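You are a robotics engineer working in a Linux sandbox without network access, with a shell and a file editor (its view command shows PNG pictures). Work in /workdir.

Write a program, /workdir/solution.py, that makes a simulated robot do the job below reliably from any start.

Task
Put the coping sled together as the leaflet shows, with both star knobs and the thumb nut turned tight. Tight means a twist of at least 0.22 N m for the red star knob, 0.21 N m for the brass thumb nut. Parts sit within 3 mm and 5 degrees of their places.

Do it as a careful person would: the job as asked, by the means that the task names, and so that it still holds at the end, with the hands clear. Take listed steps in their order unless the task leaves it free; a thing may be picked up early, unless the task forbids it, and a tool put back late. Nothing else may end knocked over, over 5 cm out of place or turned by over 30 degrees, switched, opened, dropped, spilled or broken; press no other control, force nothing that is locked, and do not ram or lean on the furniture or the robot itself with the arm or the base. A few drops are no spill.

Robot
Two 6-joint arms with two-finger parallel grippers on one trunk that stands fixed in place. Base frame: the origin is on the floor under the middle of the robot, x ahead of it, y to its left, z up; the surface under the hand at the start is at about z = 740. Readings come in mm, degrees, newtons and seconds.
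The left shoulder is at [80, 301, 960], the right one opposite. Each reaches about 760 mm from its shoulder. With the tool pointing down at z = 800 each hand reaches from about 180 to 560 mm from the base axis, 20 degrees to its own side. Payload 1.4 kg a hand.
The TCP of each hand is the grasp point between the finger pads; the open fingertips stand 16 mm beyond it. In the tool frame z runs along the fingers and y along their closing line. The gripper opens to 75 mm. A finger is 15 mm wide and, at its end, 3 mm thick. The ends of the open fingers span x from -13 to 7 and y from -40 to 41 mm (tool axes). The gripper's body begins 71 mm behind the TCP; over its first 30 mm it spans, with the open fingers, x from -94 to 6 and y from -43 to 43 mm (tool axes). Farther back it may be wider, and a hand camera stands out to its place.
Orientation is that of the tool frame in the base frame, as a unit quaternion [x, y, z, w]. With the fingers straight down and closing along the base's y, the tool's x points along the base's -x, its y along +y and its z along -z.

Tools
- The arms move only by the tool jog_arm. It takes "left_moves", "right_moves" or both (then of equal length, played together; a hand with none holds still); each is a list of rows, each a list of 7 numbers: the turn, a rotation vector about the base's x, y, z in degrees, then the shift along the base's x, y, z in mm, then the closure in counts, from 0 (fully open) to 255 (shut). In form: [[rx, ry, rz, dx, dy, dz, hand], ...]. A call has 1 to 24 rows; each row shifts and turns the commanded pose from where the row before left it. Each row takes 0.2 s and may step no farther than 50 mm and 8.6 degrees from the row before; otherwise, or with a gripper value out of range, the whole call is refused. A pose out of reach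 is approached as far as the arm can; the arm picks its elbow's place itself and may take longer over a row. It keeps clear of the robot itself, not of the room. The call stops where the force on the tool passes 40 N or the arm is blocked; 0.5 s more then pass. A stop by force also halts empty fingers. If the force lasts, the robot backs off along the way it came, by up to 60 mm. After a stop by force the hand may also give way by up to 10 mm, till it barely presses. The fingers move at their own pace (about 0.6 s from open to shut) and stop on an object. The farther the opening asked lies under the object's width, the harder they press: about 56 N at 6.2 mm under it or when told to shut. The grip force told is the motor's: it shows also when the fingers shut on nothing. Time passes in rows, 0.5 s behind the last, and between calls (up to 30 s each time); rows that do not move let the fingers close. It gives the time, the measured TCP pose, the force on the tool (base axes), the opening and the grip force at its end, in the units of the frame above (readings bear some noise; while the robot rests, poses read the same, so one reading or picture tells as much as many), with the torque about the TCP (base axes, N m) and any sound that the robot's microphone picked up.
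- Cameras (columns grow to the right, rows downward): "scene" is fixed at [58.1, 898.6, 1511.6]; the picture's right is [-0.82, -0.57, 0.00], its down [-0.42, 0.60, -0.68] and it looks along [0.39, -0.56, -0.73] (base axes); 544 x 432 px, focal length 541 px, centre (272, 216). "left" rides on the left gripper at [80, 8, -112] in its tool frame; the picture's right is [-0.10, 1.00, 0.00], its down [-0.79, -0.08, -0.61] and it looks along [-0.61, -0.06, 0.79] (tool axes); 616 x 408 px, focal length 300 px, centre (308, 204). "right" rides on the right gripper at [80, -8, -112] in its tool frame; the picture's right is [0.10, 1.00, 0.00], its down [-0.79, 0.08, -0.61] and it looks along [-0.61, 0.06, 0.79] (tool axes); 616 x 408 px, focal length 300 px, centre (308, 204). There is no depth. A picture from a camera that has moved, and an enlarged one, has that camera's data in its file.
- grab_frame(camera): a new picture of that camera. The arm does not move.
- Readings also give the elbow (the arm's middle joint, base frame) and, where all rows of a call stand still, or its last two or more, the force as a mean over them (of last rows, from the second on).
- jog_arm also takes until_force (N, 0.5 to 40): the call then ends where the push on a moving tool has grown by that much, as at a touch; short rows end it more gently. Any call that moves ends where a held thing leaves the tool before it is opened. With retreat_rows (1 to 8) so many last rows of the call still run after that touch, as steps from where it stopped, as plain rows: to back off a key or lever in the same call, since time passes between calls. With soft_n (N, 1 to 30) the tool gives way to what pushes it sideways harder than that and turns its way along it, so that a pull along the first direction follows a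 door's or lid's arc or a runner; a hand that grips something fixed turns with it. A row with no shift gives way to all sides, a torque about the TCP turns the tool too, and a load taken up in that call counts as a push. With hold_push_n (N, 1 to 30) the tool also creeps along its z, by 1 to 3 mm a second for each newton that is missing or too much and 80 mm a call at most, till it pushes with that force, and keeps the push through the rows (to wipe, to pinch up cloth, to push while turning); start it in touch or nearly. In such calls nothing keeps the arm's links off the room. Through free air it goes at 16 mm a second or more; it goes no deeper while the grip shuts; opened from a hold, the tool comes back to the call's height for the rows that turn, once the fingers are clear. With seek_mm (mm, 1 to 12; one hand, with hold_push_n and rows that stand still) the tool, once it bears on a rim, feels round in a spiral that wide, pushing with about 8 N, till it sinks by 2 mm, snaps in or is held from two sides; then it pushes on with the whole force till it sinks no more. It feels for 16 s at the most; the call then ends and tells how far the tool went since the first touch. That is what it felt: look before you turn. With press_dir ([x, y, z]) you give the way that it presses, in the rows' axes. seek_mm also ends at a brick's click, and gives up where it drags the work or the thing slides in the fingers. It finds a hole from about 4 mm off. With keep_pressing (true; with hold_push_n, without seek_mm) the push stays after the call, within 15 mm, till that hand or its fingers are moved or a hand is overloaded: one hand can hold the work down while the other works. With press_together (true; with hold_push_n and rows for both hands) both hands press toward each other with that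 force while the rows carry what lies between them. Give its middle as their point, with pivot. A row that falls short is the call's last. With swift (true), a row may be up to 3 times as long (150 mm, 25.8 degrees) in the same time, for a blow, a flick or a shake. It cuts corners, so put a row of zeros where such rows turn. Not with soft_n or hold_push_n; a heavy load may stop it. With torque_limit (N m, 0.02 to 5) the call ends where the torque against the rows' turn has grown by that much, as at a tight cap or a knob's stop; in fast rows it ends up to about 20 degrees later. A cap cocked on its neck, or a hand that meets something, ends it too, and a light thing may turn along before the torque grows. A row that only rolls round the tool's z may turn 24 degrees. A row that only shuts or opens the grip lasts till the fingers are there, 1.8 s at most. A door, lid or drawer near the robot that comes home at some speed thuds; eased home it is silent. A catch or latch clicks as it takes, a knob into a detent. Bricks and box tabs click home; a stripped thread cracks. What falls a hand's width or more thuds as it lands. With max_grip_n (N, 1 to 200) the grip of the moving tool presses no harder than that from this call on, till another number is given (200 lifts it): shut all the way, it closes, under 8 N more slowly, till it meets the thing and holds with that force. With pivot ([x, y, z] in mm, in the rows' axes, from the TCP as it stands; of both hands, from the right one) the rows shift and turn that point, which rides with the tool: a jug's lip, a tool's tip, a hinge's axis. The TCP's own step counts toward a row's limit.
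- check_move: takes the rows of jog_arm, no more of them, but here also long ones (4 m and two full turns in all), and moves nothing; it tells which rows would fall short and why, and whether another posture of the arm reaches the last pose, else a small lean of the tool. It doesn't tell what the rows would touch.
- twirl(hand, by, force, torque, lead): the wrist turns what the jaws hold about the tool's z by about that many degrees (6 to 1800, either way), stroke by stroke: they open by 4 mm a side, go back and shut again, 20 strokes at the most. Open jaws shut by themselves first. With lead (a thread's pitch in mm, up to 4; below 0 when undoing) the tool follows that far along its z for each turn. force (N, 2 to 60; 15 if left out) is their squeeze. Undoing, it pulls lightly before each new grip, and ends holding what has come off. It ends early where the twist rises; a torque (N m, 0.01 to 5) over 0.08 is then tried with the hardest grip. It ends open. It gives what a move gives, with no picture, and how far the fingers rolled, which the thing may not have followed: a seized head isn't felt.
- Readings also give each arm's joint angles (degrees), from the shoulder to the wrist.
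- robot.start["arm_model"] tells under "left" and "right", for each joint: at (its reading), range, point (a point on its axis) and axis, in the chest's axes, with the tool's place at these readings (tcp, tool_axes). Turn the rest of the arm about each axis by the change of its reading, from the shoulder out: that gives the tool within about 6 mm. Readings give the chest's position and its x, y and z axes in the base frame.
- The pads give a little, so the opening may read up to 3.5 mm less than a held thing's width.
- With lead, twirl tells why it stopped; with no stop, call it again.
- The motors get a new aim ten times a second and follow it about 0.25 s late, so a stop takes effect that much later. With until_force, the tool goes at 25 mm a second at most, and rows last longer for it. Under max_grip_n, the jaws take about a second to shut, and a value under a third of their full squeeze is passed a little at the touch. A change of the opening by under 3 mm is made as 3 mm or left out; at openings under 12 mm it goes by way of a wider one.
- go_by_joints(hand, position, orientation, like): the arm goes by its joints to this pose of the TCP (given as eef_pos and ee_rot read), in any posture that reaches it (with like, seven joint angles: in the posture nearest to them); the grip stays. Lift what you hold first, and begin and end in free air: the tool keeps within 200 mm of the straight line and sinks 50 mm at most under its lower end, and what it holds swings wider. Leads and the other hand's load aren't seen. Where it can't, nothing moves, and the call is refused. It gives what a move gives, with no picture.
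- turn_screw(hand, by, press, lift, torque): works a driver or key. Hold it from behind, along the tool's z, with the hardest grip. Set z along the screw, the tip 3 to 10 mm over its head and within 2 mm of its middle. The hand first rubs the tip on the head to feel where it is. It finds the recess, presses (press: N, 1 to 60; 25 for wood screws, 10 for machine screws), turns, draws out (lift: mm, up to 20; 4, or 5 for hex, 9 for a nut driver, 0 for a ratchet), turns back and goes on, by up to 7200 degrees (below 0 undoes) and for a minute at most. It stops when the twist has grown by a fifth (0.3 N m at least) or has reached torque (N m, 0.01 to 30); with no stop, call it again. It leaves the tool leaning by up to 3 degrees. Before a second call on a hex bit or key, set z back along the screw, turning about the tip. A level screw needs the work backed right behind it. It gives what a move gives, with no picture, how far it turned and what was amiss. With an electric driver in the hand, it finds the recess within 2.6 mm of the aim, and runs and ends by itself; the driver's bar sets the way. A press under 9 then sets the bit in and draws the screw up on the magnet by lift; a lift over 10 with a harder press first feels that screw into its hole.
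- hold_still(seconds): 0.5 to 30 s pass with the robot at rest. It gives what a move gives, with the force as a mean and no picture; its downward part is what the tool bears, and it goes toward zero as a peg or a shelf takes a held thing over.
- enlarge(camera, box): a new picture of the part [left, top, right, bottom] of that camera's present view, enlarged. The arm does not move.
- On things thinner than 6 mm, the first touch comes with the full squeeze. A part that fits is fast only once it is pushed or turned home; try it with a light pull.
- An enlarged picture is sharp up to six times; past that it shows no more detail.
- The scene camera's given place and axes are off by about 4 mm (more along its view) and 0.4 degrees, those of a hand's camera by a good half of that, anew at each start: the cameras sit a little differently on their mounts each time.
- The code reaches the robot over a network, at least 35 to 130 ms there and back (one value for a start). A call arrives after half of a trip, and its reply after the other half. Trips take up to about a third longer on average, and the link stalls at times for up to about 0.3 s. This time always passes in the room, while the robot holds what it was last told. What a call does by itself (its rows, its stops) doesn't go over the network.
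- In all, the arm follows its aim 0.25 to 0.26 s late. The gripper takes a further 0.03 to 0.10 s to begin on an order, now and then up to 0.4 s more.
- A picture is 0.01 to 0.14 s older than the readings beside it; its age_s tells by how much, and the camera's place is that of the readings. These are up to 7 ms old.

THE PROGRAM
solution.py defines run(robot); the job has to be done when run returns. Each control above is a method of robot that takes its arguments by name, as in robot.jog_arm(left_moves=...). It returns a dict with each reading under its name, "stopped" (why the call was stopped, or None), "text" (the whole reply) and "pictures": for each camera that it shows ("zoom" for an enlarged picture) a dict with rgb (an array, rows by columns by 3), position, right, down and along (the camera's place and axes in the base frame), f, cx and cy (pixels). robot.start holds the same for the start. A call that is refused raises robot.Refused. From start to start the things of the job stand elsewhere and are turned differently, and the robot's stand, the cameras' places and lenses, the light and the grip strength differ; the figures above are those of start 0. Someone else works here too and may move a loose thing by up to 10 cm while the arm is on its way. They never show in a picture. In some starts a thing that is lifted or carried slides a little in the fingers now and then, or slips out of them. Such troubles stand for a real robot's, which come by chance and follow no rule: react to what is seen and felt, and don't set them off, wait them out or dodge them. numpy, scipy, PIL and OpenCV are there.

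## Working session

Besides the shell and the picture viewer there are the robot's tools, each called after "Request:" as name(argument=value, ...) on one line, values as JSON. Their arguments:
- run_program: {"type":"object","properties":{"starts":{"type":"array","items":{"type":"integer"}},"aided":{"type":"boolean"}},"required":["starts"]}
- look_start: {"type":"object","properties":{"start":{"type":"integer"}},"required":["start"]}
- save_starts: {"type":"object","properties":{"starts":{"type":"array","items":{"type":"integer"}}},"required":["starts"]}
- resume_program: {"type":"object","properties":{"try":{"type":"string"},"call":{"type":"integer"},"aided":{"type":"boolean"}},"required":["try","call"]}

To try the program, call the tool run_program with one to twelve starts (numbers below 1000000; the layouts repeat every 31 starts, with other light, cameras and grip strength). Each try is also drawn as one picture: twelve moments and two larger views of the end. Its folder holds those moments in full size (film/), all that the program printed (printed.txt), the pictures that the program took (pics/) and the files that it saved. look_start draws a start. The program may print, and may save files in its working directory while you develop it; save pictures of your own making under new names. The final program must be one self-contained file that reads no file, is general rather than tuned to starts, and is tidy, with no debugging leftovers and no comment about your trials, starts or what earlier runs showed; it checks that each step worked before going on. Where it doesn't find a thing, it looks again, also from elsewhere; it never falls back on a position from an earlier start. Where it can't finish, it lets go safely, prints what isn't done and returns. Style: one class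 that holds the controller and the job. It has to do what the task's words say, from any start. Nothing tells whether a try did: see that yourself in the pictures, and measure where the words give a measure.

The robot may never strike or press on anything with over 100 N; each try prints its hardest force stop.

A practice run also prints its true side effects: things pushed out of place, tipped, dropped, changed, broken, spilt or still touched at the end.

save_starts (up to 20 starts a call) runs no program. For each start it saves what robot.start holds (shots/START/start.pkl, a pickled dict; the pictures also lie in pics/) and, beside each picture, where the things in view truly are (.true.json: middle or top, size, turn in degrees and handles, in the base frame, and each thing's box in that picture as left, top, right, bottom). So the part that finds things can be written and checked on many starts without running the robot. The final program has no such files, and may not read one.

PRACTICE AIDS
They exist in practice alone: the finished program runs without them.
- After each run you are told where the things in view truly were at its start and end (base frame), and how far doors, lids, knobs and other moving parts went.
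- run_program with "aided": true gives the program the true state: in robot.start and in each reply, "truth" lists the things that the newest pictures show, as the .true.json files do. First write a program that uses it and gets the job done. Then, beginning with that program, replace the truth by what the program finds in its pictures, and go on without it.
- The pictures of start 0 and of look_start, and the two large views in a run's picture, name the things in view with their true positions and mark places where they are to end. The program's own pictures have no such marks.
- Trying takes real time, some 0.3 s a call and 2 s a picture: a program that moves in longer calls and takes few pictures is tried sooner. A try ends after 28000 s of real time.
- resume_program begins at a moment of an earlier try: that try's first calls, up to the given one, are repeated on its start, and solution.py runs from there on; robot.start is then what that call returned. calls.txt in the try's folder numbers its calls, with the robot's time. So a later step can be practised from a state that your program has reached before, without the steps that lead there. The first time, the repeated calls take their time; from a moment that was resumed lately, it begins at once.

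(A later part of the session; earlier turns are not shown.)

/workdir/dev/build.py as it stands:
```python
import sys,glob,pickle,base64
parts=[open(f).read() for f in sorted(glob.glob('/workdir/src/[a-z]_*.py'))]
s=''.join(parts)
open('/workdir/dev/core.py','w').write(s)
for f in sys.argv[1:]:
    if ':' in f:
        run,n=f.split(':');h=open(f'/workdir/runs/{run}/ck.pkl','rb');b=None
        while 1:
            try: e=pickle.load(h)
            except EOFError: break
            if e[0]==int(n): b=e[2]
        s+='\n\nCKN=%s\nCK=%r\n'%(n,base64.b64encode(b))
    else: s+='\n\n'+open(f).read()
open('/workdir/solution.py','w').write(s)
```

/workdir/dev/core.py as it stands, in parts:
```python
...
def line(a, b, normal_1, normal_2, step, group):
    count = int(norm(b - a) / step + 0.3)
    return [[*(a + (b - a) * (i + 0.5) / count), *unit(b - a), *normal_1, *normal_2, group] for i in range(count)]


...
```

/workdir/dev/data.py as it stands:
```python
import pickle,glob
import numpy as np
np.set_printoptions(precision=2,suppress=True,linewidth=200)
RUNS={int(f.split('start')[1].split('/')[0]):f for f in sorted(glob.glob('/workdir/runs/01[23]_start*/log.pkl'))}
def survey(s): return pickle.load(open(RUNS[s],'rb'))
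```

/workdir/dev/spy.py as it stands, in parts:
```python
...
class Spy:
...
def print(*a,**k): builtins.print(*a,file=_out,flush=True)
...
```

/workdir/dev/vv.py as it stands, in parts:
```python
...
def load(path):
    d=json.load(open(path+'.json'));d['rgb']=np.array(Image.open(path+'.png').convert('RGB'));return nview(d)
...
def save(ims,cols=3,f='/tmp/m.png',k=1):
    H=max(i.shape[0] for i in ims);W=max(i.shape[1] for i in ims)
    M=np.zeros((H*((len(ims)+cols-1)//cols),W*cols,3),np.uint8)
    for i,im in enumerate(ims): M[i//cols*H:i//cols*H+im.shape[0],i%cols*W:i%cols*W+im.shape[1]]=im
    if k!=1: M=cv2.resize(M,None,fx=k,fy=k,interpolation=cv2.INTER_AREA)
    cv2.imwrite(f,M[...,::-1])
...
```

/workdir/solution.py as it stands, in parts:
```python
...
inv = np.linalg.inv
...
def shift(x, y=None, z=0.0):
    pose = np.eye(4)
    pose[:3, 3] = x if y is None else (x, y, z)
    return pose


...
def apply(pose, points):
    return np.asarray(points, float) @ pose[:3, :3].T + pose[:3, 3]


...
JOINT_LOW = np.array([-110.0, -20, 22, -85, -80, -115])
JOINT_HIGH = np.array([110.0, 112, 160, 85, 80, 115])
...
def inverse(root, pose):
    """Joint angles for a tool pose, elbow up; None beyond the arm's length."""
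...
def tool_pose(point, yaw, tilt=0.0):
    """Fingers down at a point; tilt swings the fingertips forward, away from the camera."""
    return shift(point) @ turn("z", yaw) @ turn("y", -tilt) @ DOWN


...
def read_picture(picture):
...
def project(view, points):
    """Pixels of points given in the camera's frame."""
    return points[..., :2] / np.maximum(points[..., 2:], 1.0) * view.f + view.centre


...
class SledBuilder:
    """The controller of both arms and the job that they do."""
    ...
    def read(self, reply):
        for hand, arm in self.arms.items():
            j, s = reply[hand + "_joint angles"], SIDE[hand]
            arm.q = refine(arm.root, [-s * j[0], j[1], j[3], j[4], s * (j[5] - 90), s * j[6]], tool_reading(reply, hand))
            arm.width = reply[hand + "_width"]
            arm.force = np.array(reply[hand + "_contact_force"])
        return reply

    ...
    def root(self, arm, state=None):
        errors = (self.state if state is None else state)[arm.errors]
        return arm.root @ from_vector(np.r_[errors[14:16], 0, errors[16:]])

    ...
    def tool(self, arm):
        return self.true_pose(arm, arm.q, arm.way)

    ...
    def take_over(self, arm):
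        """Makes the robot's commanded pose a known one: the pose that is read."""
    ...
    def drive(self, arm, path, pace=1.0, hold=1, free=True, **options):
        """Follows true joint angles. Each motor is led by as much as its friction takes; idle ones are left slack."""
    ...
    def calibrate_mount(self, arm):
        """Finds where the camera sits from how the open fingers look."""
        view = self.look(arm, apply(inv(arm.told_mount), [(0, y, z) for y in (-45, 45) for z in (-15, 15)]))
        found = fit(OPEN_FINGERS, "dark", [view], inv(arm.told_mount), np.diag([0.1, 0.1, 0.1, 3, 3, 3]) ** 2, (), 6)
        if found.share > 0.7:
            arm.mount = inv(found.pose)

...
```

```bash
cd /workdir; cat dev/t21.py dev/spy.py dev/ck.py dev/trace.py dev/p1.py dev/mk.py dev/lay.py dev/rp.py dev/sm.py; python3 dev/lay.py
```

```text
def run(robot):
    if 'CK' in globals():
        S=resumed(robot);S.read(S.robot.hold_still(seconds=.5))
        for arm in S.arms.values(): S.take_over(arm)
        for kind,seat in STEPS[sum(p.mounted for p in S.parts):]:
            if not S.mount(kind,seat): say('not done',kind.name);return
    else:
        S=SledBuilder(Spy(robot));S.build()
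    say('mounted',sum(p.mounted for p in S.parts),{k:round(_time.time()-v if k=='t0' else v) for k,v in TIMES.items()},'cpu',round(_time.process_time()))
import pickle,re,time as _time
TIMES={'t0':_time.time()}
np.set_printoptions(precision=2,suppress=True,linewidth=200)
class Spy:
    def __init__(s,r): s.r=r;s.start=r.start;s.Refused=r.Refused;s.last=None;s.n=0;s.T={};s.clock=0;s.note(r.start)
    def note(s,r):
        for t in r.get('truth') or []: s.T[(t['name'],tuple(t['centre']))]=t
    def __getattr__(s,n):
        f=getattr(s.r,n)
        def g(**k):
            t0=_time.time();s.last=f(**k);TIMES[n]=TIMES.get(n,0)+_time.time()-t0;s.n+=1;s.note(s.last);s.clock=s.last.get('clock',s.clock)
            if n not in('grab_frame','enlarge'):
                t=' / '.join(l for l in s.last['text'].split('\n') if l.strip() and not re.match(r'(left_|right_|chest|clock|truth|left joints|right joints)',l))
                if t: print('   #%d %s: %s'%(s.n,n,t[:300]))
            return s.last
        return g
import builtins,sys
_out=open('log.txt','w')
def print(*a,**k): builtins.print(*a,file=_out,flush=True)
def say(*a): builtins.print(*a);print(*a)
import pickle,io,zlib,base64
def _shared():
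    d={k.name:k for k in KINDS};d.update(board=BOARD_SKIN,leaflet=LEAFLET_SKIN,trunk=TRUNK_SKIN);return d
def dump_ck(S):
    ids={id(v):k for k,v in _shared().items()}
    class P(pickle.Pickler):
        def persistent_id(s,o):
            if id(o) in ids: return ids[id(o)]
            if o is Record: return 'Record'
            if isinstance(o,np.ndarray) and o.ndim==3 and o.shape[0]>100: return 'none'
    f=io.BytesIO();P(f).dump({k:v for k,v in S.__dict__.items() if k!='robot' and not callable(v)});return zlib.compress(f.getvalue())
def load_ck(robot,b):
    sh=dict(_shared(),Record=Record,none=None)
    class U(pickle.Unpickler):
        def persistent_load(s,k): return sh[k]
    S=SledBuilder.__new__(SledBuilder);S.__dict__.update(U(io.BytesIO(zlib.decompress(b))).load());S.robot=robot;return S
def save_ck(S,tag=''):
    with open('ck.pkl','ab') as f: pickle.dump((S.robot.n,tag,dump_ck(S)),f)
def resumed(robot):
    robot=Spy(robot);robot.n=CKN;return load_ck(robot,base64.b64decode(CK))
import time,os
def _wrap(name,fmt):
    f=getattr(SledBuilder,name)
    def g(S,*a,**k):
        t=time.process_time();r=f(S,*a,**k)
        try: m=fmt(S,r,*a,**k)
        except Exception as e: m='fmt error %r'%e
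        if m is not None: print('[%d %.0fs] %s %s'%(S.robot.n,S.robot.clock,name,m))
        return r
    setattr(SledBuilder,name,g)
LASTFIT=[None]
_fit=fit
def fit(shape,colour,views,prior,spread,blockers=(),reach=6.0,start=None,riders=()):
    r=_fit(shape,colour,views,prior,spread,blockers,reach,start,riders);r.d=to_vector(inv(prior)@r.pose);LASTFIT[0]=r
    if DRAW and shape is BASE: paint(views[-1],shape,r.pose,blockers,'base',riders)
    return r
_fp=fit_part
def fit_part(kind,view,prior,spread,blockers,reach):
    global DRAW
    d=DRAW;DRAW=0;r=_fp(kind,view,prior,spread,blockers,reach);DRAW=d;r.d=to_vector(inv(prior)@r.pose);LASTFIT[0]=r
    if spread[2,2]!=64: paint(view,kind.shape,r.pose,blockers,kind.name.split()[-1])
    return r
DRAW=1
_look=SledBuilder.look
def look(S,*a,**k):
    v=_look(S,*a,**k);v.n=S.robot.n;return v
SledBuilder.look=look
def _f():
    r=LASTFIT[0];return 'sh %.2f/%.2f n %d d %s'%(r.share,r.ends,r.count,r.d.round(1))
LOG=[]
def look(S,arm,*a,**k):
    v=_look(S,arm,*a,**k);v.n=S.robot.n
    LOG.append(dict(n=v.n,h=arm.name,q=v.q.copy(),way=v.way.copy(),width=v.opening,state=S.state.copy(),cov=S.covariance.astype(np.float32),mount=arm.mount,wood=arm.wood,base=S.base,table=S.table,
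        fix={k:f[0] for k,f in S.fixtures.items()},parts=[dict(pose=p.pose,mounted=p.mounted,seat=p.seat,in_camera=p.in_camera,held=p is arm.held,rest=getattr(p,'rest',None)) for p in S.parts],
        pic=dict(f=v.f,centre=v.centre,pose=v.pose)))
    with open('views.pkl','ab') as f: pickle.dump(LOG.pop(),f)
    return v
SledBuilder.look=look

def paint(v,shape,pose,blockers,tag,riders=()):
    im=v.raw.astype(np.uint8).copy()
    for sh,po,me in [(shape,pose,0)]+[(p.kind.shape,pose@p.seat,p) for p in riders if p.kind.span]:
        P,N,G=contour(sh,po,list(blockers)+[b for p in riders if p is not me for b in moved(p.kind.shape.solids,pose@p.seat)])
        for u,g in zip(project(v,apply(po,P)),G):
            if abs(u).max()<1e4: cv2.circle(im,(int((u[0]-.5)*16),int((u[1]-.5)*16)),16,[(0,255,0),(0,255,255),(255,255,0),(255,0,255),(0,0,255)][g],-1,cv2.LINE_AA,4)
    cv2.imwrite('f%04d_%s.jpg'%(v.n,tag),im[...,::-1])
_wrap('measure_loose',lambda S,r,*a:_f())
_wrap('measure_held',lambda S,r,arm,*a,**k:'%s w %.1f %s'%(r,arm.width,_f()))
_wrap('misfit',lambda S,r,arm,goal:'z%.0f %s | %s'%(goal[2,3],None if r[1] is None else r[1].round(1),_f()))
_wrap('lower',lambda S,r,arm,s:'%s %.1f'%(r,S.height_over(arm,s)))
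_wrap('enter',lambda S,r,*a:r)
_wrap('wiggle',lambda S,r,*a:'')
_wrap('aim',lambda S,r,*a:r)
_wrap('plan',lambda S,r,p,s:'%s %s'%(p.kind.name,r and (r.hand,r.tilt,r.heading,round(r.cost,1),r.seated,r.target[:3,3],round(yaw_of(r.target)))))
_wrap('check_seat',lambda S,r,*a:'%s %s'%(r,_f()))
_wrap('inspect',lambda S,r,*a:'%s %s'%(None if r is None else r.round(1),_f()))
_wrap('plan_strokes',lambda S,r,*a:r and (r.arm.name,r.tilt,r.start,r.end,round(r.cost,1)))
_tw=[]
def _t(S,r,way):
    a=way.arm;_tw.append('%.2f/%.2f'%(r,-.14*(a.command-a.q-a.friction[:,0]+a.friction[:,1])[5]))
_wrap('twist',_t)
def _st(S,r,way,h,y,p):
    m='%s h %.1f from %.0f to %.0f w %.1f: %s'%(r,h,y,S.hand_yaw(way),way.arm.width,' '.join(_tw));_tw.clear();return m
_wrap('stroke',_st)
_wrap('screw_down',lambda S,r,*a:r)
_wrap('take',lambda S,r,*a:r)
_wrap('thread_on',lambda S,r,*a:r)
_mount=SledBuilder.mount
def mount(S,kind,seat):
    save_ck(S,kind.name.split()[-1]);r=_mount(S,kind,seat);print('[%d %.0fs] mount %s %s'%(S.robot.n,S.robot.clock,kind.name,r));return r
SledBuilder.mount=mount
_wrap('choose',lambda S,r,k,s:'%s %s'%(k.name.split()[-1],r[1] and '%s t%d c%.1f%s'%(r[1].hand[0],r[1].tilt,r[1].cost,'' if r[1].seated else ' relay')))
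from vv import *
exec(open('/workdir/dev/ck.py').read())
import sys
def get(s): return load_ck(None,open(f'/workdir/dev/S{s}.bin','rb').read())
def dry(S):
    out=[]
    for kind,seat in STEPS:
        part,w=S.choose(kind,seat)
        if part is None:
            part=next(p for p in S.parts if p.kind is kind and not p.mounted);out.append('??' if part.pose is None else '--')
        else: out.append('%s%d%s:%.0f'%(w.hand[0],w.tilt,'' if w.seated else '*',w.cost))
        if kind in THREADED:
            k=S.plan_strokes(part,seat);out[-1]+='(%s)'%(k and '%s%d/%d'%(k.arm.name[0],k.tilt,k.start-k.end))
        part.mounted=True;part.seat=seat;part.pose=np.eye(4)
    return ' '.join(out)
if __name__=='__main__':
  for s in sorted(RUNS)[int(sys.argv[1])::2]:
    S=get(s);t=time.time();r=dry(S);print(s,S.state[:3].round(),'%.0fs'%(time.time()-t),r,flush=True)
from vv import *
exec(open('/workdir/dev/ck.py').read())
import sys
for s in sorted(RUNS)[int(sys.argv[1])::2]:
    S,V,T=offline(s);S.base=S.find_base(V);S.map_table(V);S.find_parts(V);S.find_board()
    for a in S.arms.values(): a.lens=Record(f=a.lens.f,size=a.lens.size,centre=a.lens.centre)
    open(f'/workdir/dev/S{s}.bin','wb').write(dump_ck(S))
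import json,glob,sys
import numpy as np
def truth(s):
    out={}
    for f in sorted(glob.glob(f'/workdir/shots/{s}/pics/*.true.json')):
        d=json.load(open(f))
        l=d if isinstance(d,list) else d.get('things',d)
        for t in l:
            out[(t['name'],tuple(np.round(t.get('centre',t.get('middle')))))]=t
    return list(out.values())
if __name__=='__main__':
    print(open(glob.glob('/workdir/shots/0/pics/*.true.json')[0]).read()[:900])
    for s in range(16):
        print(s,' | '.join(f"{t['name'].split()[-1][:5]} {t['centre'][0]:.0f},{t['centre'][1]:.0f},{t.get('yaw',0):.0f}" for t in sorted(truth(s),key=lambda t:t['name'])))
from vv import *
def logs(run):
    f=open(f'/workdir/runs/{run}/views.pkl','rb');L=[]
    while 1:
        try: L.append(pickle.load(f))
        except EOFError: break
    P=[p for p in sorted(glob.glob(f'/workdir/runs/{run}/pics/*.png'),key=lambda p:int(p.split('/')[-1].split('_')[0])) if '/000_' not in p]
    C=[int(l.split()[0]) for l in open(f'/workdir/runs/{run}/calls.txt') if l.split()[-1] in('grab_frame','enlarge')]
    F=dict(zip(C[::-1],P[::-1]))
    for e in L: e['file']=F.get(e['n'])
    return {e['n']:e for e in L}
def replay(run,n,L=None):
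    e=(L or logs(run))[n];s=int(run.split('start')[1].split('_')[0])
    S=SledBuilder(Record(start=pickle.load(open('/workdir/shots/0/start.pkl','rb'))));a=S.arms[e['h']]
    S.state,S.covariance,S.base,S.table=e['state'],e['cov'].astype(float),e['base'],e['table'];a.mount,a.wood,a.q,a.way,a.width=e['mount'],e['wood'],e['q'],e['way'],e['width']
    S.fixtures={k:(p,{'leaflet':LEAFLET_SKIN,'board':BOARD_SKIN,'trunk':TRUNK_SKIN}[k]) for k,p in e['fix'].items()}
    for p,d in zip(S.parts,e['parts']):
        p.__dict__.update(d)
        if d['held']: a.held=p
    raw=np.array(Image.open(e['file']).convert('RGB'),np.float32)
    v=Record(raw=raw,size=np.array(raw.shape[1::-1]),arm=a,q=e['q'],way=e['way'],opening=e['width'],**e['pic'])
    return S,S.develop(v)
import sys,re,glob
V=len(sys.argv)>2
for d in sorted(glob.glob('/workdir/runs/%s*'%sys.argv[1])):
    print('==',d.split('/')[-1],end='');k=0;last='';L=open(d+'/log.txt').read().split('\n');ns=0;stops=0;tw=''
    OLD=not any('] choose' in l for l in L)
    def vec(r): return [float(x) for x in re.search(r'\[(.*?)\]',r)[1].split()]
    for l in L:
        m=re.match(r'\[(\d+) (\d+)s\] (\w+) ?(.*)',l)
        if not m:
            if 'torque grew' in l: stops+=1
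            elif l and not re.match(r'True \[|.* done ',l): print(' {%s}'%l.strip()[:90],end='')
            continue
        n,t,w,r=m.groups();sh=re.search(r'sh ([\d.]+)/([\d.]+)',r)
        if w=='plan':
            if OLD: print('\n%s %ss %s'%(n,t,re.sub(r"np\.\w+|array|[()',]",'',r)[:34]),end=' |')
            continue
        if w=='choose': print('\n%s %ss %s'%(n,t,r),end=' |')
        elif w=='misfit':
            k+=1;last=r.split('|')[0]
            if sh and float(sh[1])<.7: print(' B%s:%s'%(n,sh[1]),end='')
        elif w in('measure_loose','measure_held'):
            dd=vec(r[r.index(' d ['):])
            if float(sh[1])<.8 or float(sh[2])<.7 or 'False' in r or (w=='measure_held' and max(map(abs,dd[3:]))>2): print(' %s%s:%s/%s%s'%(w[8].upper(),n,sh[1],sh[2],'F'*('False' in r)),dd[3:],end='')
        elif w=='aim': print(' a%d'%k,end='');k=0
        elif w=='enter': print(' in%s'%vec(last)[3:] if r=='True' and V else ' in' if r=='True' else ' OUT%s%s'%(n,vec(last)[3:] if '[' in last else ''),end='');k=0
        elif w=='wiggle': print(' ~',end='')
        elif w=='lower': print(' low',r.replace('True ',''),end='')
        elif w=='inspect':
            ins=r
            if r.startswith('None'): print(' I%s:%s'%(n,r),end='')
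        elif w=='stroke':
            ns+=1;tw=r
            if ns==1: print(' h0',r.split()[2],end='')
        elif w=='screw_down': print(' screw',r,ns,'strokes',stops,'stops',tw[tw.find('h '):tw.find('from')],tw[-30:],end='');ns=stops=0
        elif w=='check_seat': print(' seat',r[0],*(vec(ins)[3:] if ins[0]=='[' else ''),end='');k=0
        elif w in('take','thread_on','mount'):
            if 'False' in r: print(' %s%s:F'%(w,n),end='')
        elif w=='plan_strokes': print(' '+re.sub(r"np\.\w+|[()',]|\.0",'',r),end='')
        else: print(' <%s %s %s>'%(n,w,r[:100]),end='')
    print()
{"time_s": 0.0, "things": [{"name": "green sled base", "centre": [435.0, 268.0, 787.0], "size": [250.0, 150.0, 94.0], "yaw": -92.0, "tilt": 0, "foot_top_z": [740.0, 834.0], "box": [226, 152, 362, 265]}, {"name": "cherry fence block", "centre": [485.0, 508.0, 749.0], "size": [26.0, 108.0, 18.0], "yaw": -10.0, "tilt": 0, "foot_top_z": [740.0, 758.0], "box": [168, 249, 226, 299]}, {"name": "black spacer", "centre": [454.0, -141.0, 747.0], "size": [20.0, 19.0, 14.0], "yaw": 162.0, "tilt": 0, "foot_top_z": [740.0, 754.0], "box": [378, 95, 388, 104]}, {"name": "thick steel washer", "centre": [412.0, 23.0, 759.0], "size": [28.0, 27.0, 5.0], "yaw": -86.0, "tilt": 0, "foot_top_z": [757.0, 762.0], "box": [360, 133, 373, 143]}, {"name": "cherry fence block", "centre": [351.0, 458.0, 749.0], "size": [26.0, 108.0, 18.0], "yaw": -98.0, "tilt": 0, "foot_top_z": [740.0, 758.0], "box": [250, 266, 307, 31
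0 space 454,-141,162 | space 376,94,131 | bar 371,634,-143 | block 485,508,-10 | block 351,458,-98 | base 435,268,-92 | leafl 665,239,-88 | guard 623,531,-170 | board 414,-7,-86 | knob 317,285,-7 | knob 490,84,45 | washe 412,23,-86 | washe 417,-37,-86 | grip 292,158,109
1 space 407,-238,31 | space 537,-14,-97 | bar 396,547,-45 | nut 521,-94,-39 | block 297,389,-10 | block 393,434,74 | base 431,152,-33 | leafl 694,184,-90 | guard 500,433,102 | board 368,-81,-93 | knob 615,-147,31 | knob 304,-106,74 | washe 370,-51,-93 | washe 367,-111,-93 | grip 297,-210,72
2 space 419,-274,-130 | space 446,-43,153 | bar 500,464,-134 | nut 634,-140,-100 | block 668,374,-47 | block 379,93,166 | base 582,43,-79 | guard 482,274,-15 | board 450,-186,-89 | knob 676,-292,-139 | knob 379,-165,162 | washe 450,-156,-89 | washe 451,-216,-89 | grip 518,-156,-171
3 space 388,-132,83 | space 298,159,102 | bar 362,458,-165 | nut 323,-264,122 | block 358,224,110 | block 305,315,104 | base 453,33,83 | leafl 657,2,-91 | guard 622,314,13 | board 406,-220,-96 | knob 296,-90,-29 | knob 482,-185,24 | washe 409,-190,-96 | washe 402,-250,-96 | grip 358,-370,169
4 space 357,-105,-65 | space 339,44,-18 | bar 396,417,-18 | nut 411,-210,23 | block 347,251,173 | block 456,289,-31 | base 504,78,-109 | guard 612,412,61 | knob 609,-290,125 | knob 418,-112,-116 | washe 585,-125,-96 | washe 579,-185,-96 | grip 513,-199,-99
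5 space 447,-207,-23 | space 368,-74,-124 | bar 393,487,-60 | nut 519,-230,179 | block 455,338,37 | block 291,276,-97 | base 386,147,-172 | leafl 644,84,-90 | guard 268,454,-95 | board 282,-33,-89 | knob 420,-64,-91 | knob 436,-362,-172 | washe 282,-3,-89 | washe 282,-63,-89 | grip 250,-276,-80
6 space 379,-225,140 | space 376,12,171 | bar 426,493,75 | nut 647,-112,39 | block 428,308,-77 | block 452,390,-94 | base 560,114,-86 | guard 620,375,-118 | board 491,-93,-97 | roset 315,-810,-180 | knob 384,-304,92 | knob 443,-231,172 | washe 495,-64,-97 | washe 488,-123,-97 | grip 506,-252,-9
7 space 299,244,174 | space 307,-12,-17 | bar 334,571,-142 | nut 412,-178,166 | block 315,394,84 | block 454,531,165 | base 457,202,-93 | leafl 688,200,-88 | guard 482,400,170 | board 465,-33,-107 | roset 215,-710,180 | knob 621,-160,-45 | knob 583,-65,-53 | washe 474,-5,-107 | washe 456,-62,-107 | grip 307,120,116
8 space 292,123,54 | space 441,-361,107 | bar 370,453,-85 | nut 323,-167,-170 | block 429,220,-88 | block 317,273,-92 | base 489,16,-97 | guard 499,400,-123 | board 508,-193,-67 | knob 663,-236,83 | knob 506,-428,160 | washe 496,-165,-67 | washe 519,-220,-67 | grip 379,-215,77
9 space 483,-260,-96 | space 397,-130,-47 | bar 503,498,58 | nut 427,-234,-132 | block 540,328,59 | block 432,-5,179 | base 552,105,-84 | guard 412,213,-107 | knob 371,-42,-79 | knob 713,-235,77 | washe 503,-92,-55 | washe 538,-141,-55 | grip 777,-162,-140
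10 space 370,-96,67 | space 311,-451,159 | bar 344,365,-46 | nut 521,-212,18 | block 314,161,17 | block 436,197,-172 | base 487,-39,-95 | guard 510,240,-97 | board 419,-297,-95 | knob 358,43,86 | knob 495,-464,-98 | washe 422,-267,-95 | washe 417,-327,-95 | grip 301,-215,65
11 space 474,-265,-3 | space 694,-116,-81 | bar 431,531,104 | nut 622,-71,24 | block 515,334,-69 | block 363,330,-29 | base 497,154,-88 | leafl 721,176,-91 | guard 503,516,-97 | roset 265,-760,180 | knob 389,-148,-174 | knob 364,66,-64 | washe 535,-59,-119 | washe 506,-112,-119 | grip 537,-279,17
12 space 407,-78,172 | space 666,-241,-46 | bar 523,472,25 | nut 565,-221,167 | block 401,324,2 | block 594,92,3 | base 442,99,99 | guard 623,353,-21 | board 478,-174,-87 | knob 578,-78,-73 | knob 563,-155,-20 | washe 476,-144,-87 | washe 480,-204,-87 | grip 471,-354,138
13 space 622,87,161 | bar 474,439,-46 | nut 601,-178,175 | block 545,237,-80 | block 708,370,148 | base 508,41,-88 | guard 390,233,-84 | board 505,-237,-95 | knob 617,-247,167 | knob 648,-328,111 | washe 508,-207,-95 | washe 503,-267,-95 | grip 470,-140,169
14 space 400,-155,173 | space 346,-170,77 | bar 440,475,153 | nut 432,-90,-18 | block 375,43,-104 | block 367,235,-24 | base 531,153,-90 | guard 567,502,-79 | board 503,-65,-87 | roset 265,-810,180 | knob 355,-52,-174 | knob 520,-184,-68 | washe 502,-35,-87 | washe 505,-95,-87 | grip 590,-94,-68
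15 space 334,-30,47 | space 462,95,-161 | bar 373,625,72 | nut 461,-60,143 | block 302,207,24 | block 350,485,111 | base 456,262,-81 | leafl 683,224,-89 | guard 537,514,-9 | board 537,32,-86 | knob 463,31,-53 | knob 689,-65,-67 | washe 535,62,-86 | washe 539,2,-86 | grip 272,109,-17
```

```bash
cd /workdir; ls runs | tail -12; ls runs/037_start7 runs/037_start7/film; cat dev/vv.py dev/py dev/ed.py; grep -l "stud" dev/t1*.py | head; python3 -c "
from PIL import Image
import glob
for f in sorted(glob.glob('runs/037_start7/film/*'))[:3]: print(f,Image.open(f).size)"
```

```text
029_start15
030_start15
031_start15
032_start15
033_start15
034_start15
035_start15
036_start15
037_start1
037_start15
037_start5
037_start7
runs/037_start7:
calls.txt
ck.pkl
f0006_base.jpg
f0009_base.jpg
f0011_base.jpg
f0013_base.jpg
f0015_base.jpg
f0019_base.jpg
f0028_base.jpg
f0030_base.jpg
f0032_base.jpg
f0034_base.jpg
f0040_guard.jpg
f0042_guard.jpg
f0045_guard.jpg
f0047_guard.jpg
f0052_guard.jpg
f0054_base.jpg
f0057_base.jpg
f0060_base.jpg
f0063_base.jpg
f0067_base.jpg
f0072_base.jpg
f0072_guard.jpg
f0075_block.jpg
f0077_block.jpg
f0080_block.jpg
f0082_block.jpg
f0087_block.jpg
f0089_base.jpg
f0092_base.jpg
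f0095_base.jpg
f0098_base.jpg
f0102_base.jpg
f0111_base.jpg
f0111_block.jpg
f0114_block.jpg
f0116_block.jpg
f0119_block.jpg
f0121_block.jpg
f0126_block.jpg
f0128_base.jpg
f0131_base.jpg
f0134_base.jpg
f0137_base.jpg
f0141_base.jpg
f0150_base.jpg
f0150_block.jpg
f0153_spacer.jpg
f0155_spacer.jpg
f0158_spacer.jpg
f0160_spacer.jpg
f0162_spacer.jpg
f0164_base.jpg
f0167_base.jpg
f0170_base.jpg
f0173_base.jpg
f0177_base.jpg
f0185_base.jpg
f0185_spacer.jpg
f0188_spacer.jpg
f0190_spacer.jpg
f0193_spacer.jpg
f0195_spacer.jpg
f0197_spacer.jpg
f0199_base.jpg
f0202_base.jpg
f0205_base.jpg
f0209_base.jpg
f0217_base.jpg
f0217_spacer.jpg
f0220_bar.jpg
f0222_bar.jpg
f0225_bar.jpg
f0227_bar.jpg
f0232_bar.jpg
f0234_base.jpg
f0237_base.jpg
f0240_base.jpg
f0243_base.jpg
f0246_base.jpg
f0249_base.jpg
f0253_base.jpg
f0259_bar.jpg
f0259_base.jpg
f0262_washer.jpg
f0264_washer.jpg
f0267_washer.jpg
f0269_washer.jpg
f0271_washer.jpg
f0273_base.jpg
f0276_base.jpg
f0279_base.jpg
f0282_base.jpg
f0285_base.jpg
f0288_base.jpg
f0292_base.jpg
f0297_base.jpg
f0297_washer.jpg
f0300_washer.jpg
f0302_washer.jpg
f0305_washer.jpg
f0307_washer.jpg
f0309_washer.jpg
f0311_base.jpg
f0314_base.jpg
f0317_base.jpg
f0321_base.jpg
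f0326_base.jpg
f0326_washer.jpg
f0330_knob.jpg
f0332_knob.jpg
f0335_knob.jpg
f0337_knob.jpg
f0339_knob.jpg
f0344_knob.jpg
f0348_knob.jpg
f0350_knob.jpg
f0353_knob.jpg
f0355_knob.jpg
f0357_knob.jpg
f0359_base.jpg
f0362_base.jpg
f0365_base.jpg
f0369_base.jpg
f0375_base.jpg
f0375_knob.jpg
f0386_base.jpg
f0386_knob.jpg
f0395_base.jpg
f0395_knob.jpg
f0404_base.jpg
f0404_knob.jpg
f0413_base.jpg
f0413_knob.jpg
f0422_base.jpg
f0422_knob.jpg
f0431_base.jpg
f0431_knob.jpg
f0440_base.jpg
f0440_knob.jpg
f0449_base.jpg
f0449_knob.jpg
f0462_base.jpg
f0462_knob.jpg
f0478_base.jpg
f0478_knob.jpg
f0494_base.jpg
f0494_knob.jpg
f0508_base.jpg
f0508_knob.jpg
f0512_knob.jpg
f0514_knob.jpg
f0517_knob.jpg
f0519_knob.jpg
f0521_knob.jpg
f0523_base.jpg
f0526_base.jpg
f0529_base.jpg
f0532_base.jpg
f0535_base.jpg
f0538_base.jpg
f0541_base.jpg
f0544_base.jpg
f0547_base.jpg
f0550_base.jpg
f0553_base.jpg
f0556_base.jpg
f0559_base.jpg
f0563_base.jpg
f0570_base.jpg
f0570_knob.jpg
f0578_base.jpg
f0578_knob.jpg
f0587_base.jpg
f0587_knob.jpg
f0596_base.jpg
f0596_knob.jpg
f0605_base.jpg
f0605_knob.jpg
f0614_base.jpg
f0614_knob.jpg
f0623_base.jpg
f0623_knob.jpg
f0632_base.jpg
f0632_knob.jpg
f0641_base.jpg
f0641_knob.jpg
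f0650_base.jpg
f0650_knob.jpg
f0660_base.jpg
f0660_knob.jpg
f0678_base.jpg
f0678_knob.jpg
f0697_base.jpg
f0697_knob.jpg
f0700_grip.jpg
f0702_grip.jpg
f0705_grip.jpg
f0707_grip.jpg
f0709_grip.jpg
f0711_base.jpg
f0714_base.jpg
f0717_base.jpg
f0720_base.jpg
f0723_base.jpg
f0727_base.jpg
f0739_base.jpg
f0739_grip.jpg
f0743_nut.jpg
f0745_nut.jpg
f0748_nut.jpg
f0750_nut.jpg
f0752_nut.jpg
f0754_base.jpg
f0757_base.jpg
f0760_base.jpg
f0763_base.jpg
f0767_base.jpg
f0770_base.jpg
f0773_base.jpg
f0776_base.jpg
f0779_base.jpg
f0782_base.jpg
f0785_base.jpg
f0788_base.jpg
f0791_base.jpg
f0795_base.jpg
f0798_base.jpg
f0805_base.jpg
f0805_nut.jpg
f0813_base.jpg
f0813_nut.jpg
f0822_base.jpg
f0822_nut.jpg
f0831_base.jpg
f0831_nut.jpg
f0840_base.jpg
f0840_nut.jpg
f0849_base.jpg
f0849_nut.jpg
f0858_base.jpg
f0858_nut.jpg
f0867_base.jpg
f0867_nut.jpg
f0876_base.jpg
f0876_nut.jpg
f0885_base.jpg
f0885_nut.jpg
f0894_base.jpg
f0894_nut.jpg
f0904_base.jpg
f0904_nut.jpg
film
film.png
log.txt
pics
printed.txt
solution.py
views.pkl

runs/037_start7/film:
00_0s.png
01_39s.png
02_104s.png
03_147s.png
04_207s.png
05_291s.png
06_454s.png
07_627s.png
08_773s.png
09_906s.png
10_1122s.png
11_1296s.png
import os;os.system('python3 /workdir/dev/build.py >/dev/null; true') if 0 else None
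import glob
exec(''.join(open(f).read() for f in sorted(glob.glob('/workdir/src/[a-z]_*.py'))))
import pickle,json,time
from PIL import Image
from data import *
def load(path):
    d=json.load(open(path+'.json'));d['rgb']=np.array(Image.open(path+'.png').convert('RGB'));return nview(d)
def woodof(im):
    c=im.reshape(-1,3)[::7]+1;a=c[:,0]/c[:,1];b=c[:,1]/c[:,2];m=(a>1.0)&(a<1.35)&(b>1.12)&(b<1.55)&(c[:,1]>90)
    return np.median(c[m],0)
def nview(pic,wood=None):
    v=read_picture(pic);v.image=v.raw/(woodof(v.raw) if wood is None else wood).astype(np.float32);return v
def draw(view,shape,pose,k=1,blockers=(),im=None):
    if im is None: im=cv2.resize(view.raw.astype(np.uint8),None,fx=k,fy=k,interpolation=cv2.INTER_CUBIC)
    P,N,G=contour(shape,pose,blockers)
    for u,g in zip(project(view,apply(pose,P))*k,G):
        if abs(u).max()<1e4: cv2.circle(im,(int((u[0]-.5)*16),int((u[1]-.5)*16)),14,[(0,255,0),(0,255,255),(255,255,0),(255,0,255),(0,0,255)][g],-1,cv2.LINE_AA,4)
    return im
def save(ims,cols=3,f='/tmp/m.png',k=1):
    H=max(i.shape[0] for i in ims);W=max(i.shape[1] for i in ims)
    M=np.zeros((H*((len(ims)+cols-1)//cols),W*cols,3),np.uint8)
    for i,im in enumerate(ims): M[i//cols*H:i//cols*H+im.shape[0],i%cols*W:i%cols*W+im.shape[1]]=im
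    if k!=1: M=cv2.resize(M,None,fx=k,fy=k,interpolation=cv2.INTER_AREA)
    cv2.imwrite(f,M[...,::-1])
def tune(items,make,p0,sig,colour,rounds=4,reach=1.5,spread=(2,2,2,5,5,5)):
    """items: [views,pose,blockers,(extra)]; make(p,item)->shape. Fits shape numbers with the poses free."""
    p=np.array(p0,float);sig=np.array(sig,float);S=np.diag(np.array(spread,float)**2)
    from scipy.spatial import cKDTree
    for r in range(rounds):
        H=np.diag(1/sig**2);g=(p-p0)/sig**2;ms=[];cache={}
        for it in items:
            views,pose,bl=it[:3];key=it[3] if len(it)>3 else 0
            if key not in cache: cache[key]=[make(p+d,key) for d in np.vstack([p*0,np.eye(len(p))*.02])]
            sh=cache[key];f=fit(sh[0],colour,views,pose,S,bl,reach if r else max(reach,3));it[1]=pose=f.pose
            P,N,G=contour(sh[0],pose,bl);D=[]
            for s2 in sh[1:]:
                P2=contour(s2,pose,bl)[0];d,i=cKDTree(P2).query(P);D.append(((P2[i]-P)*N).sum(1)/.02*(d<.2))
            D=np.array(D).T;J=[];R=[];W=[]
            for v in views:
                X=apply(pose,P);u=project(v,X);ok=in_frame(v,u,3)
                if not ok.any(): continue
                sc=v.f/X[ok,2];n=unit((N[ok]@pose[:3,:3].T)[:,:2]);o,t=find_edges(v,u[ok],n,max(2,reach*np.median(sc)),colour,G[ok]<=1)
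                nz=np.hypot(.35/sc,.12);R.append(-o/sc);W.append(t/(1+(o/sc/nz)**2/2)/(2*nz)**2);J.append(np.c_[D[ok],np.radians(np.cross(P[ok],N[ok])),N[ok]])
            if not J: continue
            J=np.vstack(J);R=np.concatenate(R);W=np.concatenate(W);n=len(p);A=J.T*W@J;b=J.T@(W*R);A[n:,n:]+=inv(S)
            K=A[:n,n:]@inv(A[n:,n:]);H+=A[:n,:n]-K@A[n:,:n];g+=b[:n]-K@b[n:];ms.append(np.median(abs(R)))
        p=p-np.linalg.solve(H,g).clip(-1.5,1.5)
    print('p',p,'\nsd',np.sqrt(np.diag(inv(H))),'med %.3f'%np.median(ms))
    return p
def offline(s):
    T,log,M,_=survey(s)
    R=Record(start=pickle.load(open(f'/workdir/shots/{s}/start.pkl','rb')));S=SledBuilder(R);V=[]
    for e in log:
        v=read_picture(e['pic']);a=v.arm=S.arms[e['h']];v.q=refine(a.root,e['q'],v.pose@inv(a.told_mount),.3);v.way=e['way'];v.opening=e['width'];v.tag=e['tag'];V.append(v)
    for a in S.arms.values():
        a.wood=wood_colour([v for v in V if v.arm is a]);z=[v for v in V if v.arm is a and v.tag=='fingers'][0]
        S.look=lambda *k:S.develop(z);S.calibrate_mount(a);assert a.mount is not a.told_mount
    V=[S.develop(v) for v in V if v.tag=='survey']
    import lay
    TT={(t['name'],tuple(t['centre'])):t for t in lay.truth(s)+T}
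    if s==0: TT[1]=dict(name='brass thumb nut',centre=[677,-15,748],yaw=57)
    if s==13: TT[1]=dict(name='black spacer',centre=[438,-311,747],yaw=57)
    return S,V,list(TT.values())
#!/bin/bash
cd /workdir; PYTHONPATH=/workdir/dev:$PYTHONPATH python3 "$@"
def sub(p,a,b,n=1):
    p='/workdir/'+p;s=open(p).read();assert a in s,(p,a);open(p,'w').write(s.replace(a,b) if n==0 else s.replace(a,b,n))
def cut(p,a,b,new):
    p='/workdir/'+p;s=open(p).read();i=s.index(a);j=s.index(b,i+1) if b else len(s);open(p,'w').write(s[:i]+new+s[j:])
runs/037_start7/film/00_0s.png (640, 400)
runs/037_start7/film/01_39s.png (640, 400)
runs/037_start7/film/02_104s.png (640, 400)
```

```bash
cd /workdir; cat > dev/t22.py <<'E'
def run(robot):
    S=SledBuilder(Spy(robot));a=S.arms['left'];S.take_over(a);S.calibrate_mount(a);out=[]
    for yaw,tilt in ((0,0),(0,50),(60,0),(-60,20)):
        S.drive(a,[inverse(S.root(a),tool_pose((380+3*tilt,420,930),yaw,tilt))])
        c=read_picture(robot.start['pictures']['scene']);T=S.tool(a)
        u=project(c,apply(inv(c.pose)@T,(30,0,-110)))
        p=robot.enlarge(camera='scene',box=[int(x) for x in (u[0]-100,u[1]-80,u[0]+100,u[1]+80)])['pictures']['zoom'];out.append((p,T,a.mount))
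    pickle.dump(out,open('cam.pkl','wb'))
E
python3 dev/build.py dev/spy.py dev/ck.py dev/trace.py dev/t22.py && python3 -c "compile(open('solution.py').read(),'s','exec')" && echo ok
```

```text
ok
```

Request:
run_program(starts=[0])

```text
start 0: the program ran to its end; ended at 13 s after 10 calls; force stops 0; side effects: none; picture: runs/038_start0/film.png
truly, at the start (base frame, mm): green sled base middle [435.0, 268.0, 787.0], turned -92.0 degrees; cherry fence block middle [485.0, 508.0, 749.0], turned -10.0 degrees; black spacer middle [454.0, -141.0, 747.0], turned 162.0 degrees; thick steel washer middle [412.0, 23.0, 759.0], turned -86.0 degrees; cherry fence block middle [351.0, 458.0, 749.0], turned -98.0 degrees; black spacer middle [376.0, 94.0, 747.0], turned 131.0 degrees; thick steel washer middle [417.0, -37.0, 759.0], turned -86.0 degrees; blue clamp bar middle [371.0, 634.0, 745.0], turned -143.0 degrees; walnut grip middle [292.0, 158.0, 775.0], turned 109.0 degrees; orange chip guard middle [623.0, 531.0, 761.0], turned -170.0 degrees; red star knob middle [317.0, 285.0, 752.0], turned -7.0 degrees; red star knob middle [490.0, 84.0, 752.0], turned 45.0 degrees; leaflet middle [665.0, 239.0, 873.0], turned -88.0 degrees; peg board middle [414.0, -7.0, 751.0], turned -86.0 degrees
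truly, at the end (base frame, mm): green sled base middle [435.0, 268.0, 787.0], turned -92.0 degrees; cherry fence block middle [485.0, 508.0, 749.0], turned -10.0 degrees; black spacer middle [454.0, -141.0, 747.0], turned 162.0 degrees; thick steel washer middle [412.0, 23.0, 759.0], turned -86.0 degrees; cherry fence block middle [351.0, 458.0, 749.0], turned -98.0 degrees; black spacer middle [376.0, 94.0, 747.0], turned 131.0 degrees; thick steel washer middle [417.0, -37.0, 759.0], turned -86.0 degrees; blue clamp bar middle [371.0, 634.0, 745.0], turned -143.0 degrees; walnut grip middle [292.0, 158.0, 775.0], turned 109.0 degrees; orange chip guard middle [623.0, 531.0, 761.0], turned -170.0 degrees; red star knob middle [317.0, 285.0, 752.0], turned -7.0 degrees; red star knob middle [490.0, 84.0, 752.0], turned 45.0 degrees; leaflet middle [665.0, 239.0, 873.0], turned -88.0 degrees
```

```bash
cd /workdir; cat > /tmp/a.py <<'E'
from vv import *
ims=[]
for p,T,M in pickle.load(open('runs/038_start0/cam.pkl','rb')):
    v=read_picture(p);im=v.raw.astype(np.uint8).copy();C=inv(v.pose)@T
    def box(P,col):
        u=project(v,apply(C,P))
        for i in range(8):
            for j in range(i):
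                if bin(i^j).count('1')==1: cv2.line(im,tuple(u[i].astype(int)),tuple(u[j].astype(int)),col,1)
    box(apply(M,[(x,y,z) for x in(-21,21) for y in(-21,21) for z in(-23,0)]),(255,0,0))
    box(np.array([(x,y,z) for x in(-10,106) for y in(-26,26) for z in(-144,-104)]),(0,255,0))
    ims.append(im)
save(ims,2)
E
dev/py /tmp/a.py
```

```text
(no output)
```

View /tmp/m.png

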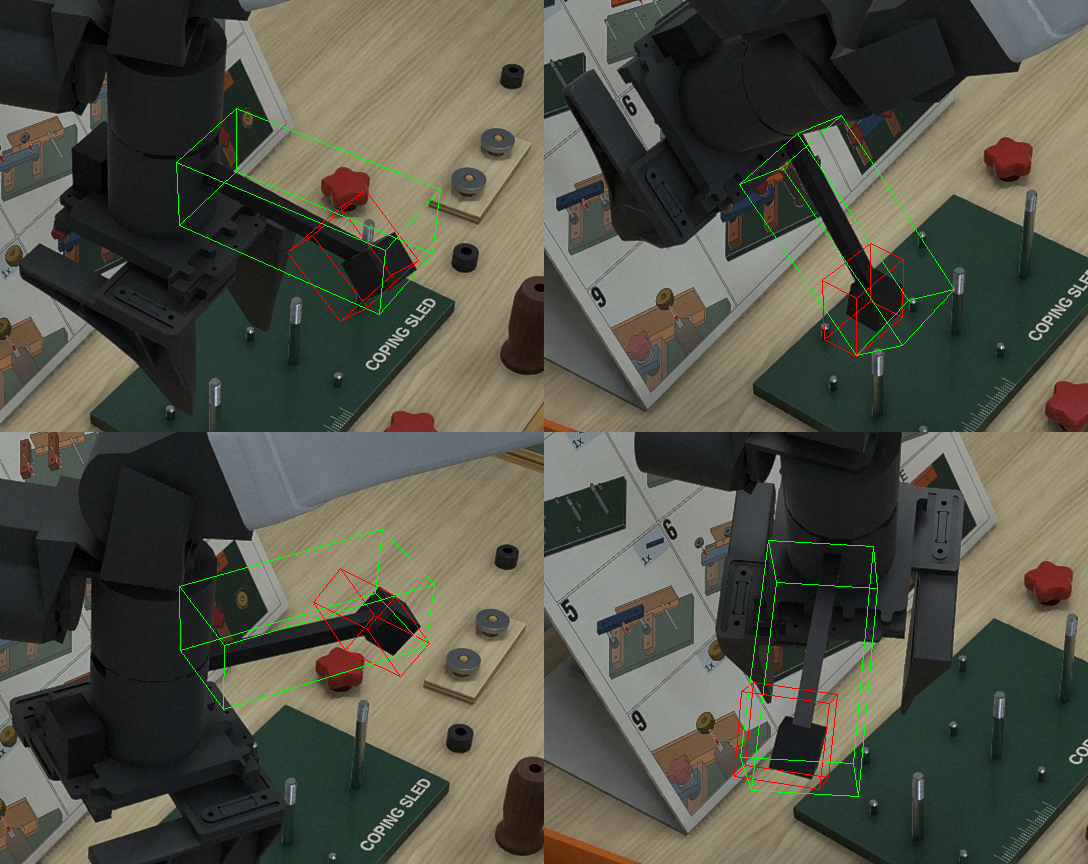

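```bash
cd /workdir; grep -l -i "slide\|drag" dev/*.py runs/*/solution.py 2>/dev/null | head -3; for d in runs/0*; do if grep -q -i "drag" $d/solution.py 2>/dev/null; then echo $d; fi; done | head; grep -h -o "choose [a-z]* [lr] t[0-9]*" runs/037*/log.txt | awk '{print $4}' | sort | uniq -c; grep -h "\] plan " runs/02*/log.txt | grep -o "'[a-z]*', [0-9]*" | sort | uniq -c; cat > /tmp/a.py <<'E'
from vv import *
root=shift(60,-300,960)
for z in (20,50,90):
  o=[]
  for t in (15,25,35,45,50,55,60,65,70):
    best=0
    for r in range(400,800,2):
        q=inverse(root,tool_pose((60+r,-300,740+z),0,t))
        if q is not None and np.minimum(q-JOINT_LOW,JOINT_HIGH-q).min()>3: best=r;qq=q
    o.append('%d:%d(%d)'%(t,best,np.minimum(qq-JOINT_LOW,JOINT_HIGH-qq).argmin()))
  print(z,*o)
E
dev/py /tmp/a.py
```

```text
dev/core.py
runs/008_start3/solution.py
runs/017_start1/solution.py
     48 'left', 15
      3 'left', 25
      5 'right', 25
20 15:550(2) 25:594(2) 35:634(2) 45:672(2) 50:688(2) 55:704(2) 60:718(2) 65:728(2) 70:738(2)
50 15:548(2) 25:590(2) 35:632(2) 45:670(2) 50:688(2) 55:704(2) 60:718(2) 65:732(2) 70:742(2)
90 15:540(2) 25:584(2) 35:626(2) 45:666(2) 50:686(2) 55:702(2) 60:718(2) 65:732(2) 70:744(2)
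```

```bash
cd /workdir; grep -n -i -B2 -A14 "drag" runs/017_start1/solution.py | tail -40; python3 dev/sm.py 037 | cut -c1-170
```

```text
== 037_start1
36 44s chip guard left 15 0 2.6 True [465 | take39:F
39 60s chip guard left 15 0 2.4 True [465 | a3 in low 1.4 seat T -0.2 -0.1 2.0
71 85s fence block left 15 180 2.7 True [ |
71 85s fence block left 15 0 3.5 True [34 | H79:1.00/1.00 [-0.3, -2.4, 0.0] a4 in low -0.1 seat T 0.2 -0.1 0.1
110 119s fence block left 15 0 3.5 True [42 | a4 in low -0.3 seat T 0.2 0.4 0.5
149 152s spacer left 25 330 5.1 True [346.9 |
149 152s spacer right 25 75 5.1 True [346.9 | a3 in ~ low 1.6 seat T 0.5 -0.0 0.4
185 194s spacer left 25 330 4.9 True [425.8 | a3 in low 0.7 seat T 0.0 0.2 0.1
217 232s clamp bar left 15 180 2.4 True [38 | a3 in ~ low 0.3 seat T 0.0 -0.3 0.9
254 267s washer left 15 285 2.7 True [346.2 |
254 267s washer left 15 300 3.0 True [346.2 | a3 in low 2.3 seat T 1.0 0.5 0.2
283 296s washer left 15 330 2.8 True [425.9 | a3 in low 1.1 I312:None sh 0.21/0.47 n 10 d [ -0.3   0.2 -24.4   0.1   0.6  -0.2] seat F mount312:F {Not done: washer} {moun
== 037_start15
36 42s chip guard left 15 0 2.5 True [516 | a5 in low 1.1 seat T -0.7 -0.2 1.2
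75 80s fence block left 15 180 3.8 True [ |
75 80s fence block left 15 0 2.7 True [43 | a4 in ~ low 0.1 seat T -0.3 0.1 0.2
117 118s fence block left 15 180 3.8 True [ | H125:0.97/1.00 [0.4, 4.0, -0.0] a4 in low -0.4 seat T -0.4 0.3 0.5
156 152s spacer left 15 255 2.6 True [429.9 |
156 152s spacer left 15 15 3.0 True [429.92 | a3 in low 0.4 seat T -0.5 0.0 0.8
189 189s spacer left 15 15 3.0 True [444.84 | a3 in low 0.3 seat T 0.1 0.3 1.1
220 217s clamp bar left 15 0 2.3 True [437. | H228:1.00/0.97 [0.7, -2.2, 0.1] a5 in low -0.2 seat T -0.4 -0.8 1.1
260 250s washer left 25 300 4.4 True [429.6 |
260 250s washer left 15 0 3.5 True [429.61  | a4 in low 4.0 I292:None sh 0.50/0.60 n 24 d [  0.1   0.1 -24.8  -0.3   0.6   0.1] seat F mount292:F {Not done: washer} {moun
== 037_start5
36 42s chip guard left 15 180 2.7 True [3 | H52:0.96/1.00 [2.1, 0.1, -3.9] a4 ~ OUT70[-7.2, 4.2, -3.3] a5 in low -1.3 seat T -0.2 -0.5 0.8
94 92s fence block left 15 180 2.7 True [ |
94 92s fence block left 5 180 9.9 True [4 | a3 in ~ low 0.1 seat T 0.6 -0.3 0.1
133 131s fence block left 5 0 10.8 True [38 | a4 in low 1.5 seat T 0.2 0.3 0.0
172 164s spacer left 15 0 3.0 True [476.7   |
172 164s spacer left 35 315 9.1 True [476.7 | a11 in low -0.5 seat T 0.1 -0.1 0.9
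228 205s spacer right 25 315 5.2 True [382. | a5 ~ OUT262[-0.2, -1.0, 1.8] a2 ~ OUT275[-6.0, -8.7, 1.3] a10 ~ OUT312[-4.3, -5.4, -2.9] a4 in low 0.6 seat T -0.1 -0.1 0.3
336 286s clamp bar left 15 180 2.5 True [43 | take339:F
339 295s clamp bar left 15 0 2.6 True [430. | a6 in ~ low -0.7 seat T 0.1 -0.1 0.1
386 338s washer left 15 285 2.4 True [477.0 |
386 338s washer left 15 270 2.3 True [477.0 | a5 in low 1.3 seat T 0.6 0.1 0.3
422 369s washer left 15 240 3.1 True [383.1 | H430:0.97/0.89 [2.4, -0.7, -0.1] a3 in low 2.0 seat T -0.3 0.1 1.2
451 394s star knob left 15 306 2.3 True [47 |
451 394s star knob right 15 342 8.2 False [ | a4 in left 15 444 234 3.8 h0 7.0 screw True 13 strokes 9 stops h 0.0  54 w 36.4: 0.15 0.35 0.17 0.41 I646:None sh 0.12/0.14 
== 037_start7
36 43s chip guard left 15 180 4.3 True [5 | a4 in low 0.3 seat T -0.2 -0.3 0.5
72 82s fence block left 15 0 2.6 True [44 |
72 82s fence block left 15 180 6.2 True [ | a4 in low -1.0 seat T -0.2 0.2 -0.0
111 115s fence block left 15 180 6.3 True [ | a4 in low -1.2 seat T 0.3 -0.4 0.2
150 147s spacer left 15 300 2.7 True [449.4 |
150 147s spacer left 15 270 3.4 True [449.4 | a4 in low -0.3 seat T -0.3 -0.3 1.3
185 179s spacer left 15 270 3.4 True [444.9 | a3 in low 0.2 seat T -0.3 -0.1 1.0
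217 211s clamp bar left 15 0 2.5 True [447. | a6 in low -0.5 seat T 0.1 -0.6 0.4
259 245s washer left 25 285 4.0 True [449.2 |
259 245s washer left 15 330 3.1 True [449.2 | a6 in low 0.6 seat T -0.3 -0.2 -0.4
297 276s washer left 25 315 3.7 True [444.7 | a3 in low 1.2 seat T -0.0 0.0 0.1
326 302s star knob right 25 306 10.2 False  |
326 302s star knob right 25 378 9.7 False [ |
344 331s star knob right 25 378 10.3 False  |
344 331s star knob left 15 270 2.2 True [44 | a3 in left 15 468 252 3.6 h0 7.2 screw True 12 strokes 1 stops h -0.4   0.10 0.07 0.05 0.07 0.16 0.39 seat T -0.1 0.1 -0.7
508 638s star knob right 35 342 9.6 True [4 | H517:0.99/0.99 [-2.5, -6.9, 0.4] a13 in left 15 456 240 4.6 h0 7.6 screw True 12 strokes 0 stops h 0.5   0.20 0.21 0.24 0.28
697 959s walnut grip left 15 270 2.7 True [ | a5 in low -0.1 seat T 0.1 -0.4 0.5
739 1000s thumb nut right 25 90 4.1 True [43 | H748:0.98/0.96 [2.3, -0.1, -0.7] a4 ~ OUT770[-5.9, -9.4, 3.8] a7 ~ in left 15 444 234 4.8 h0 8.5 screw True 11 strokes 0 st
```

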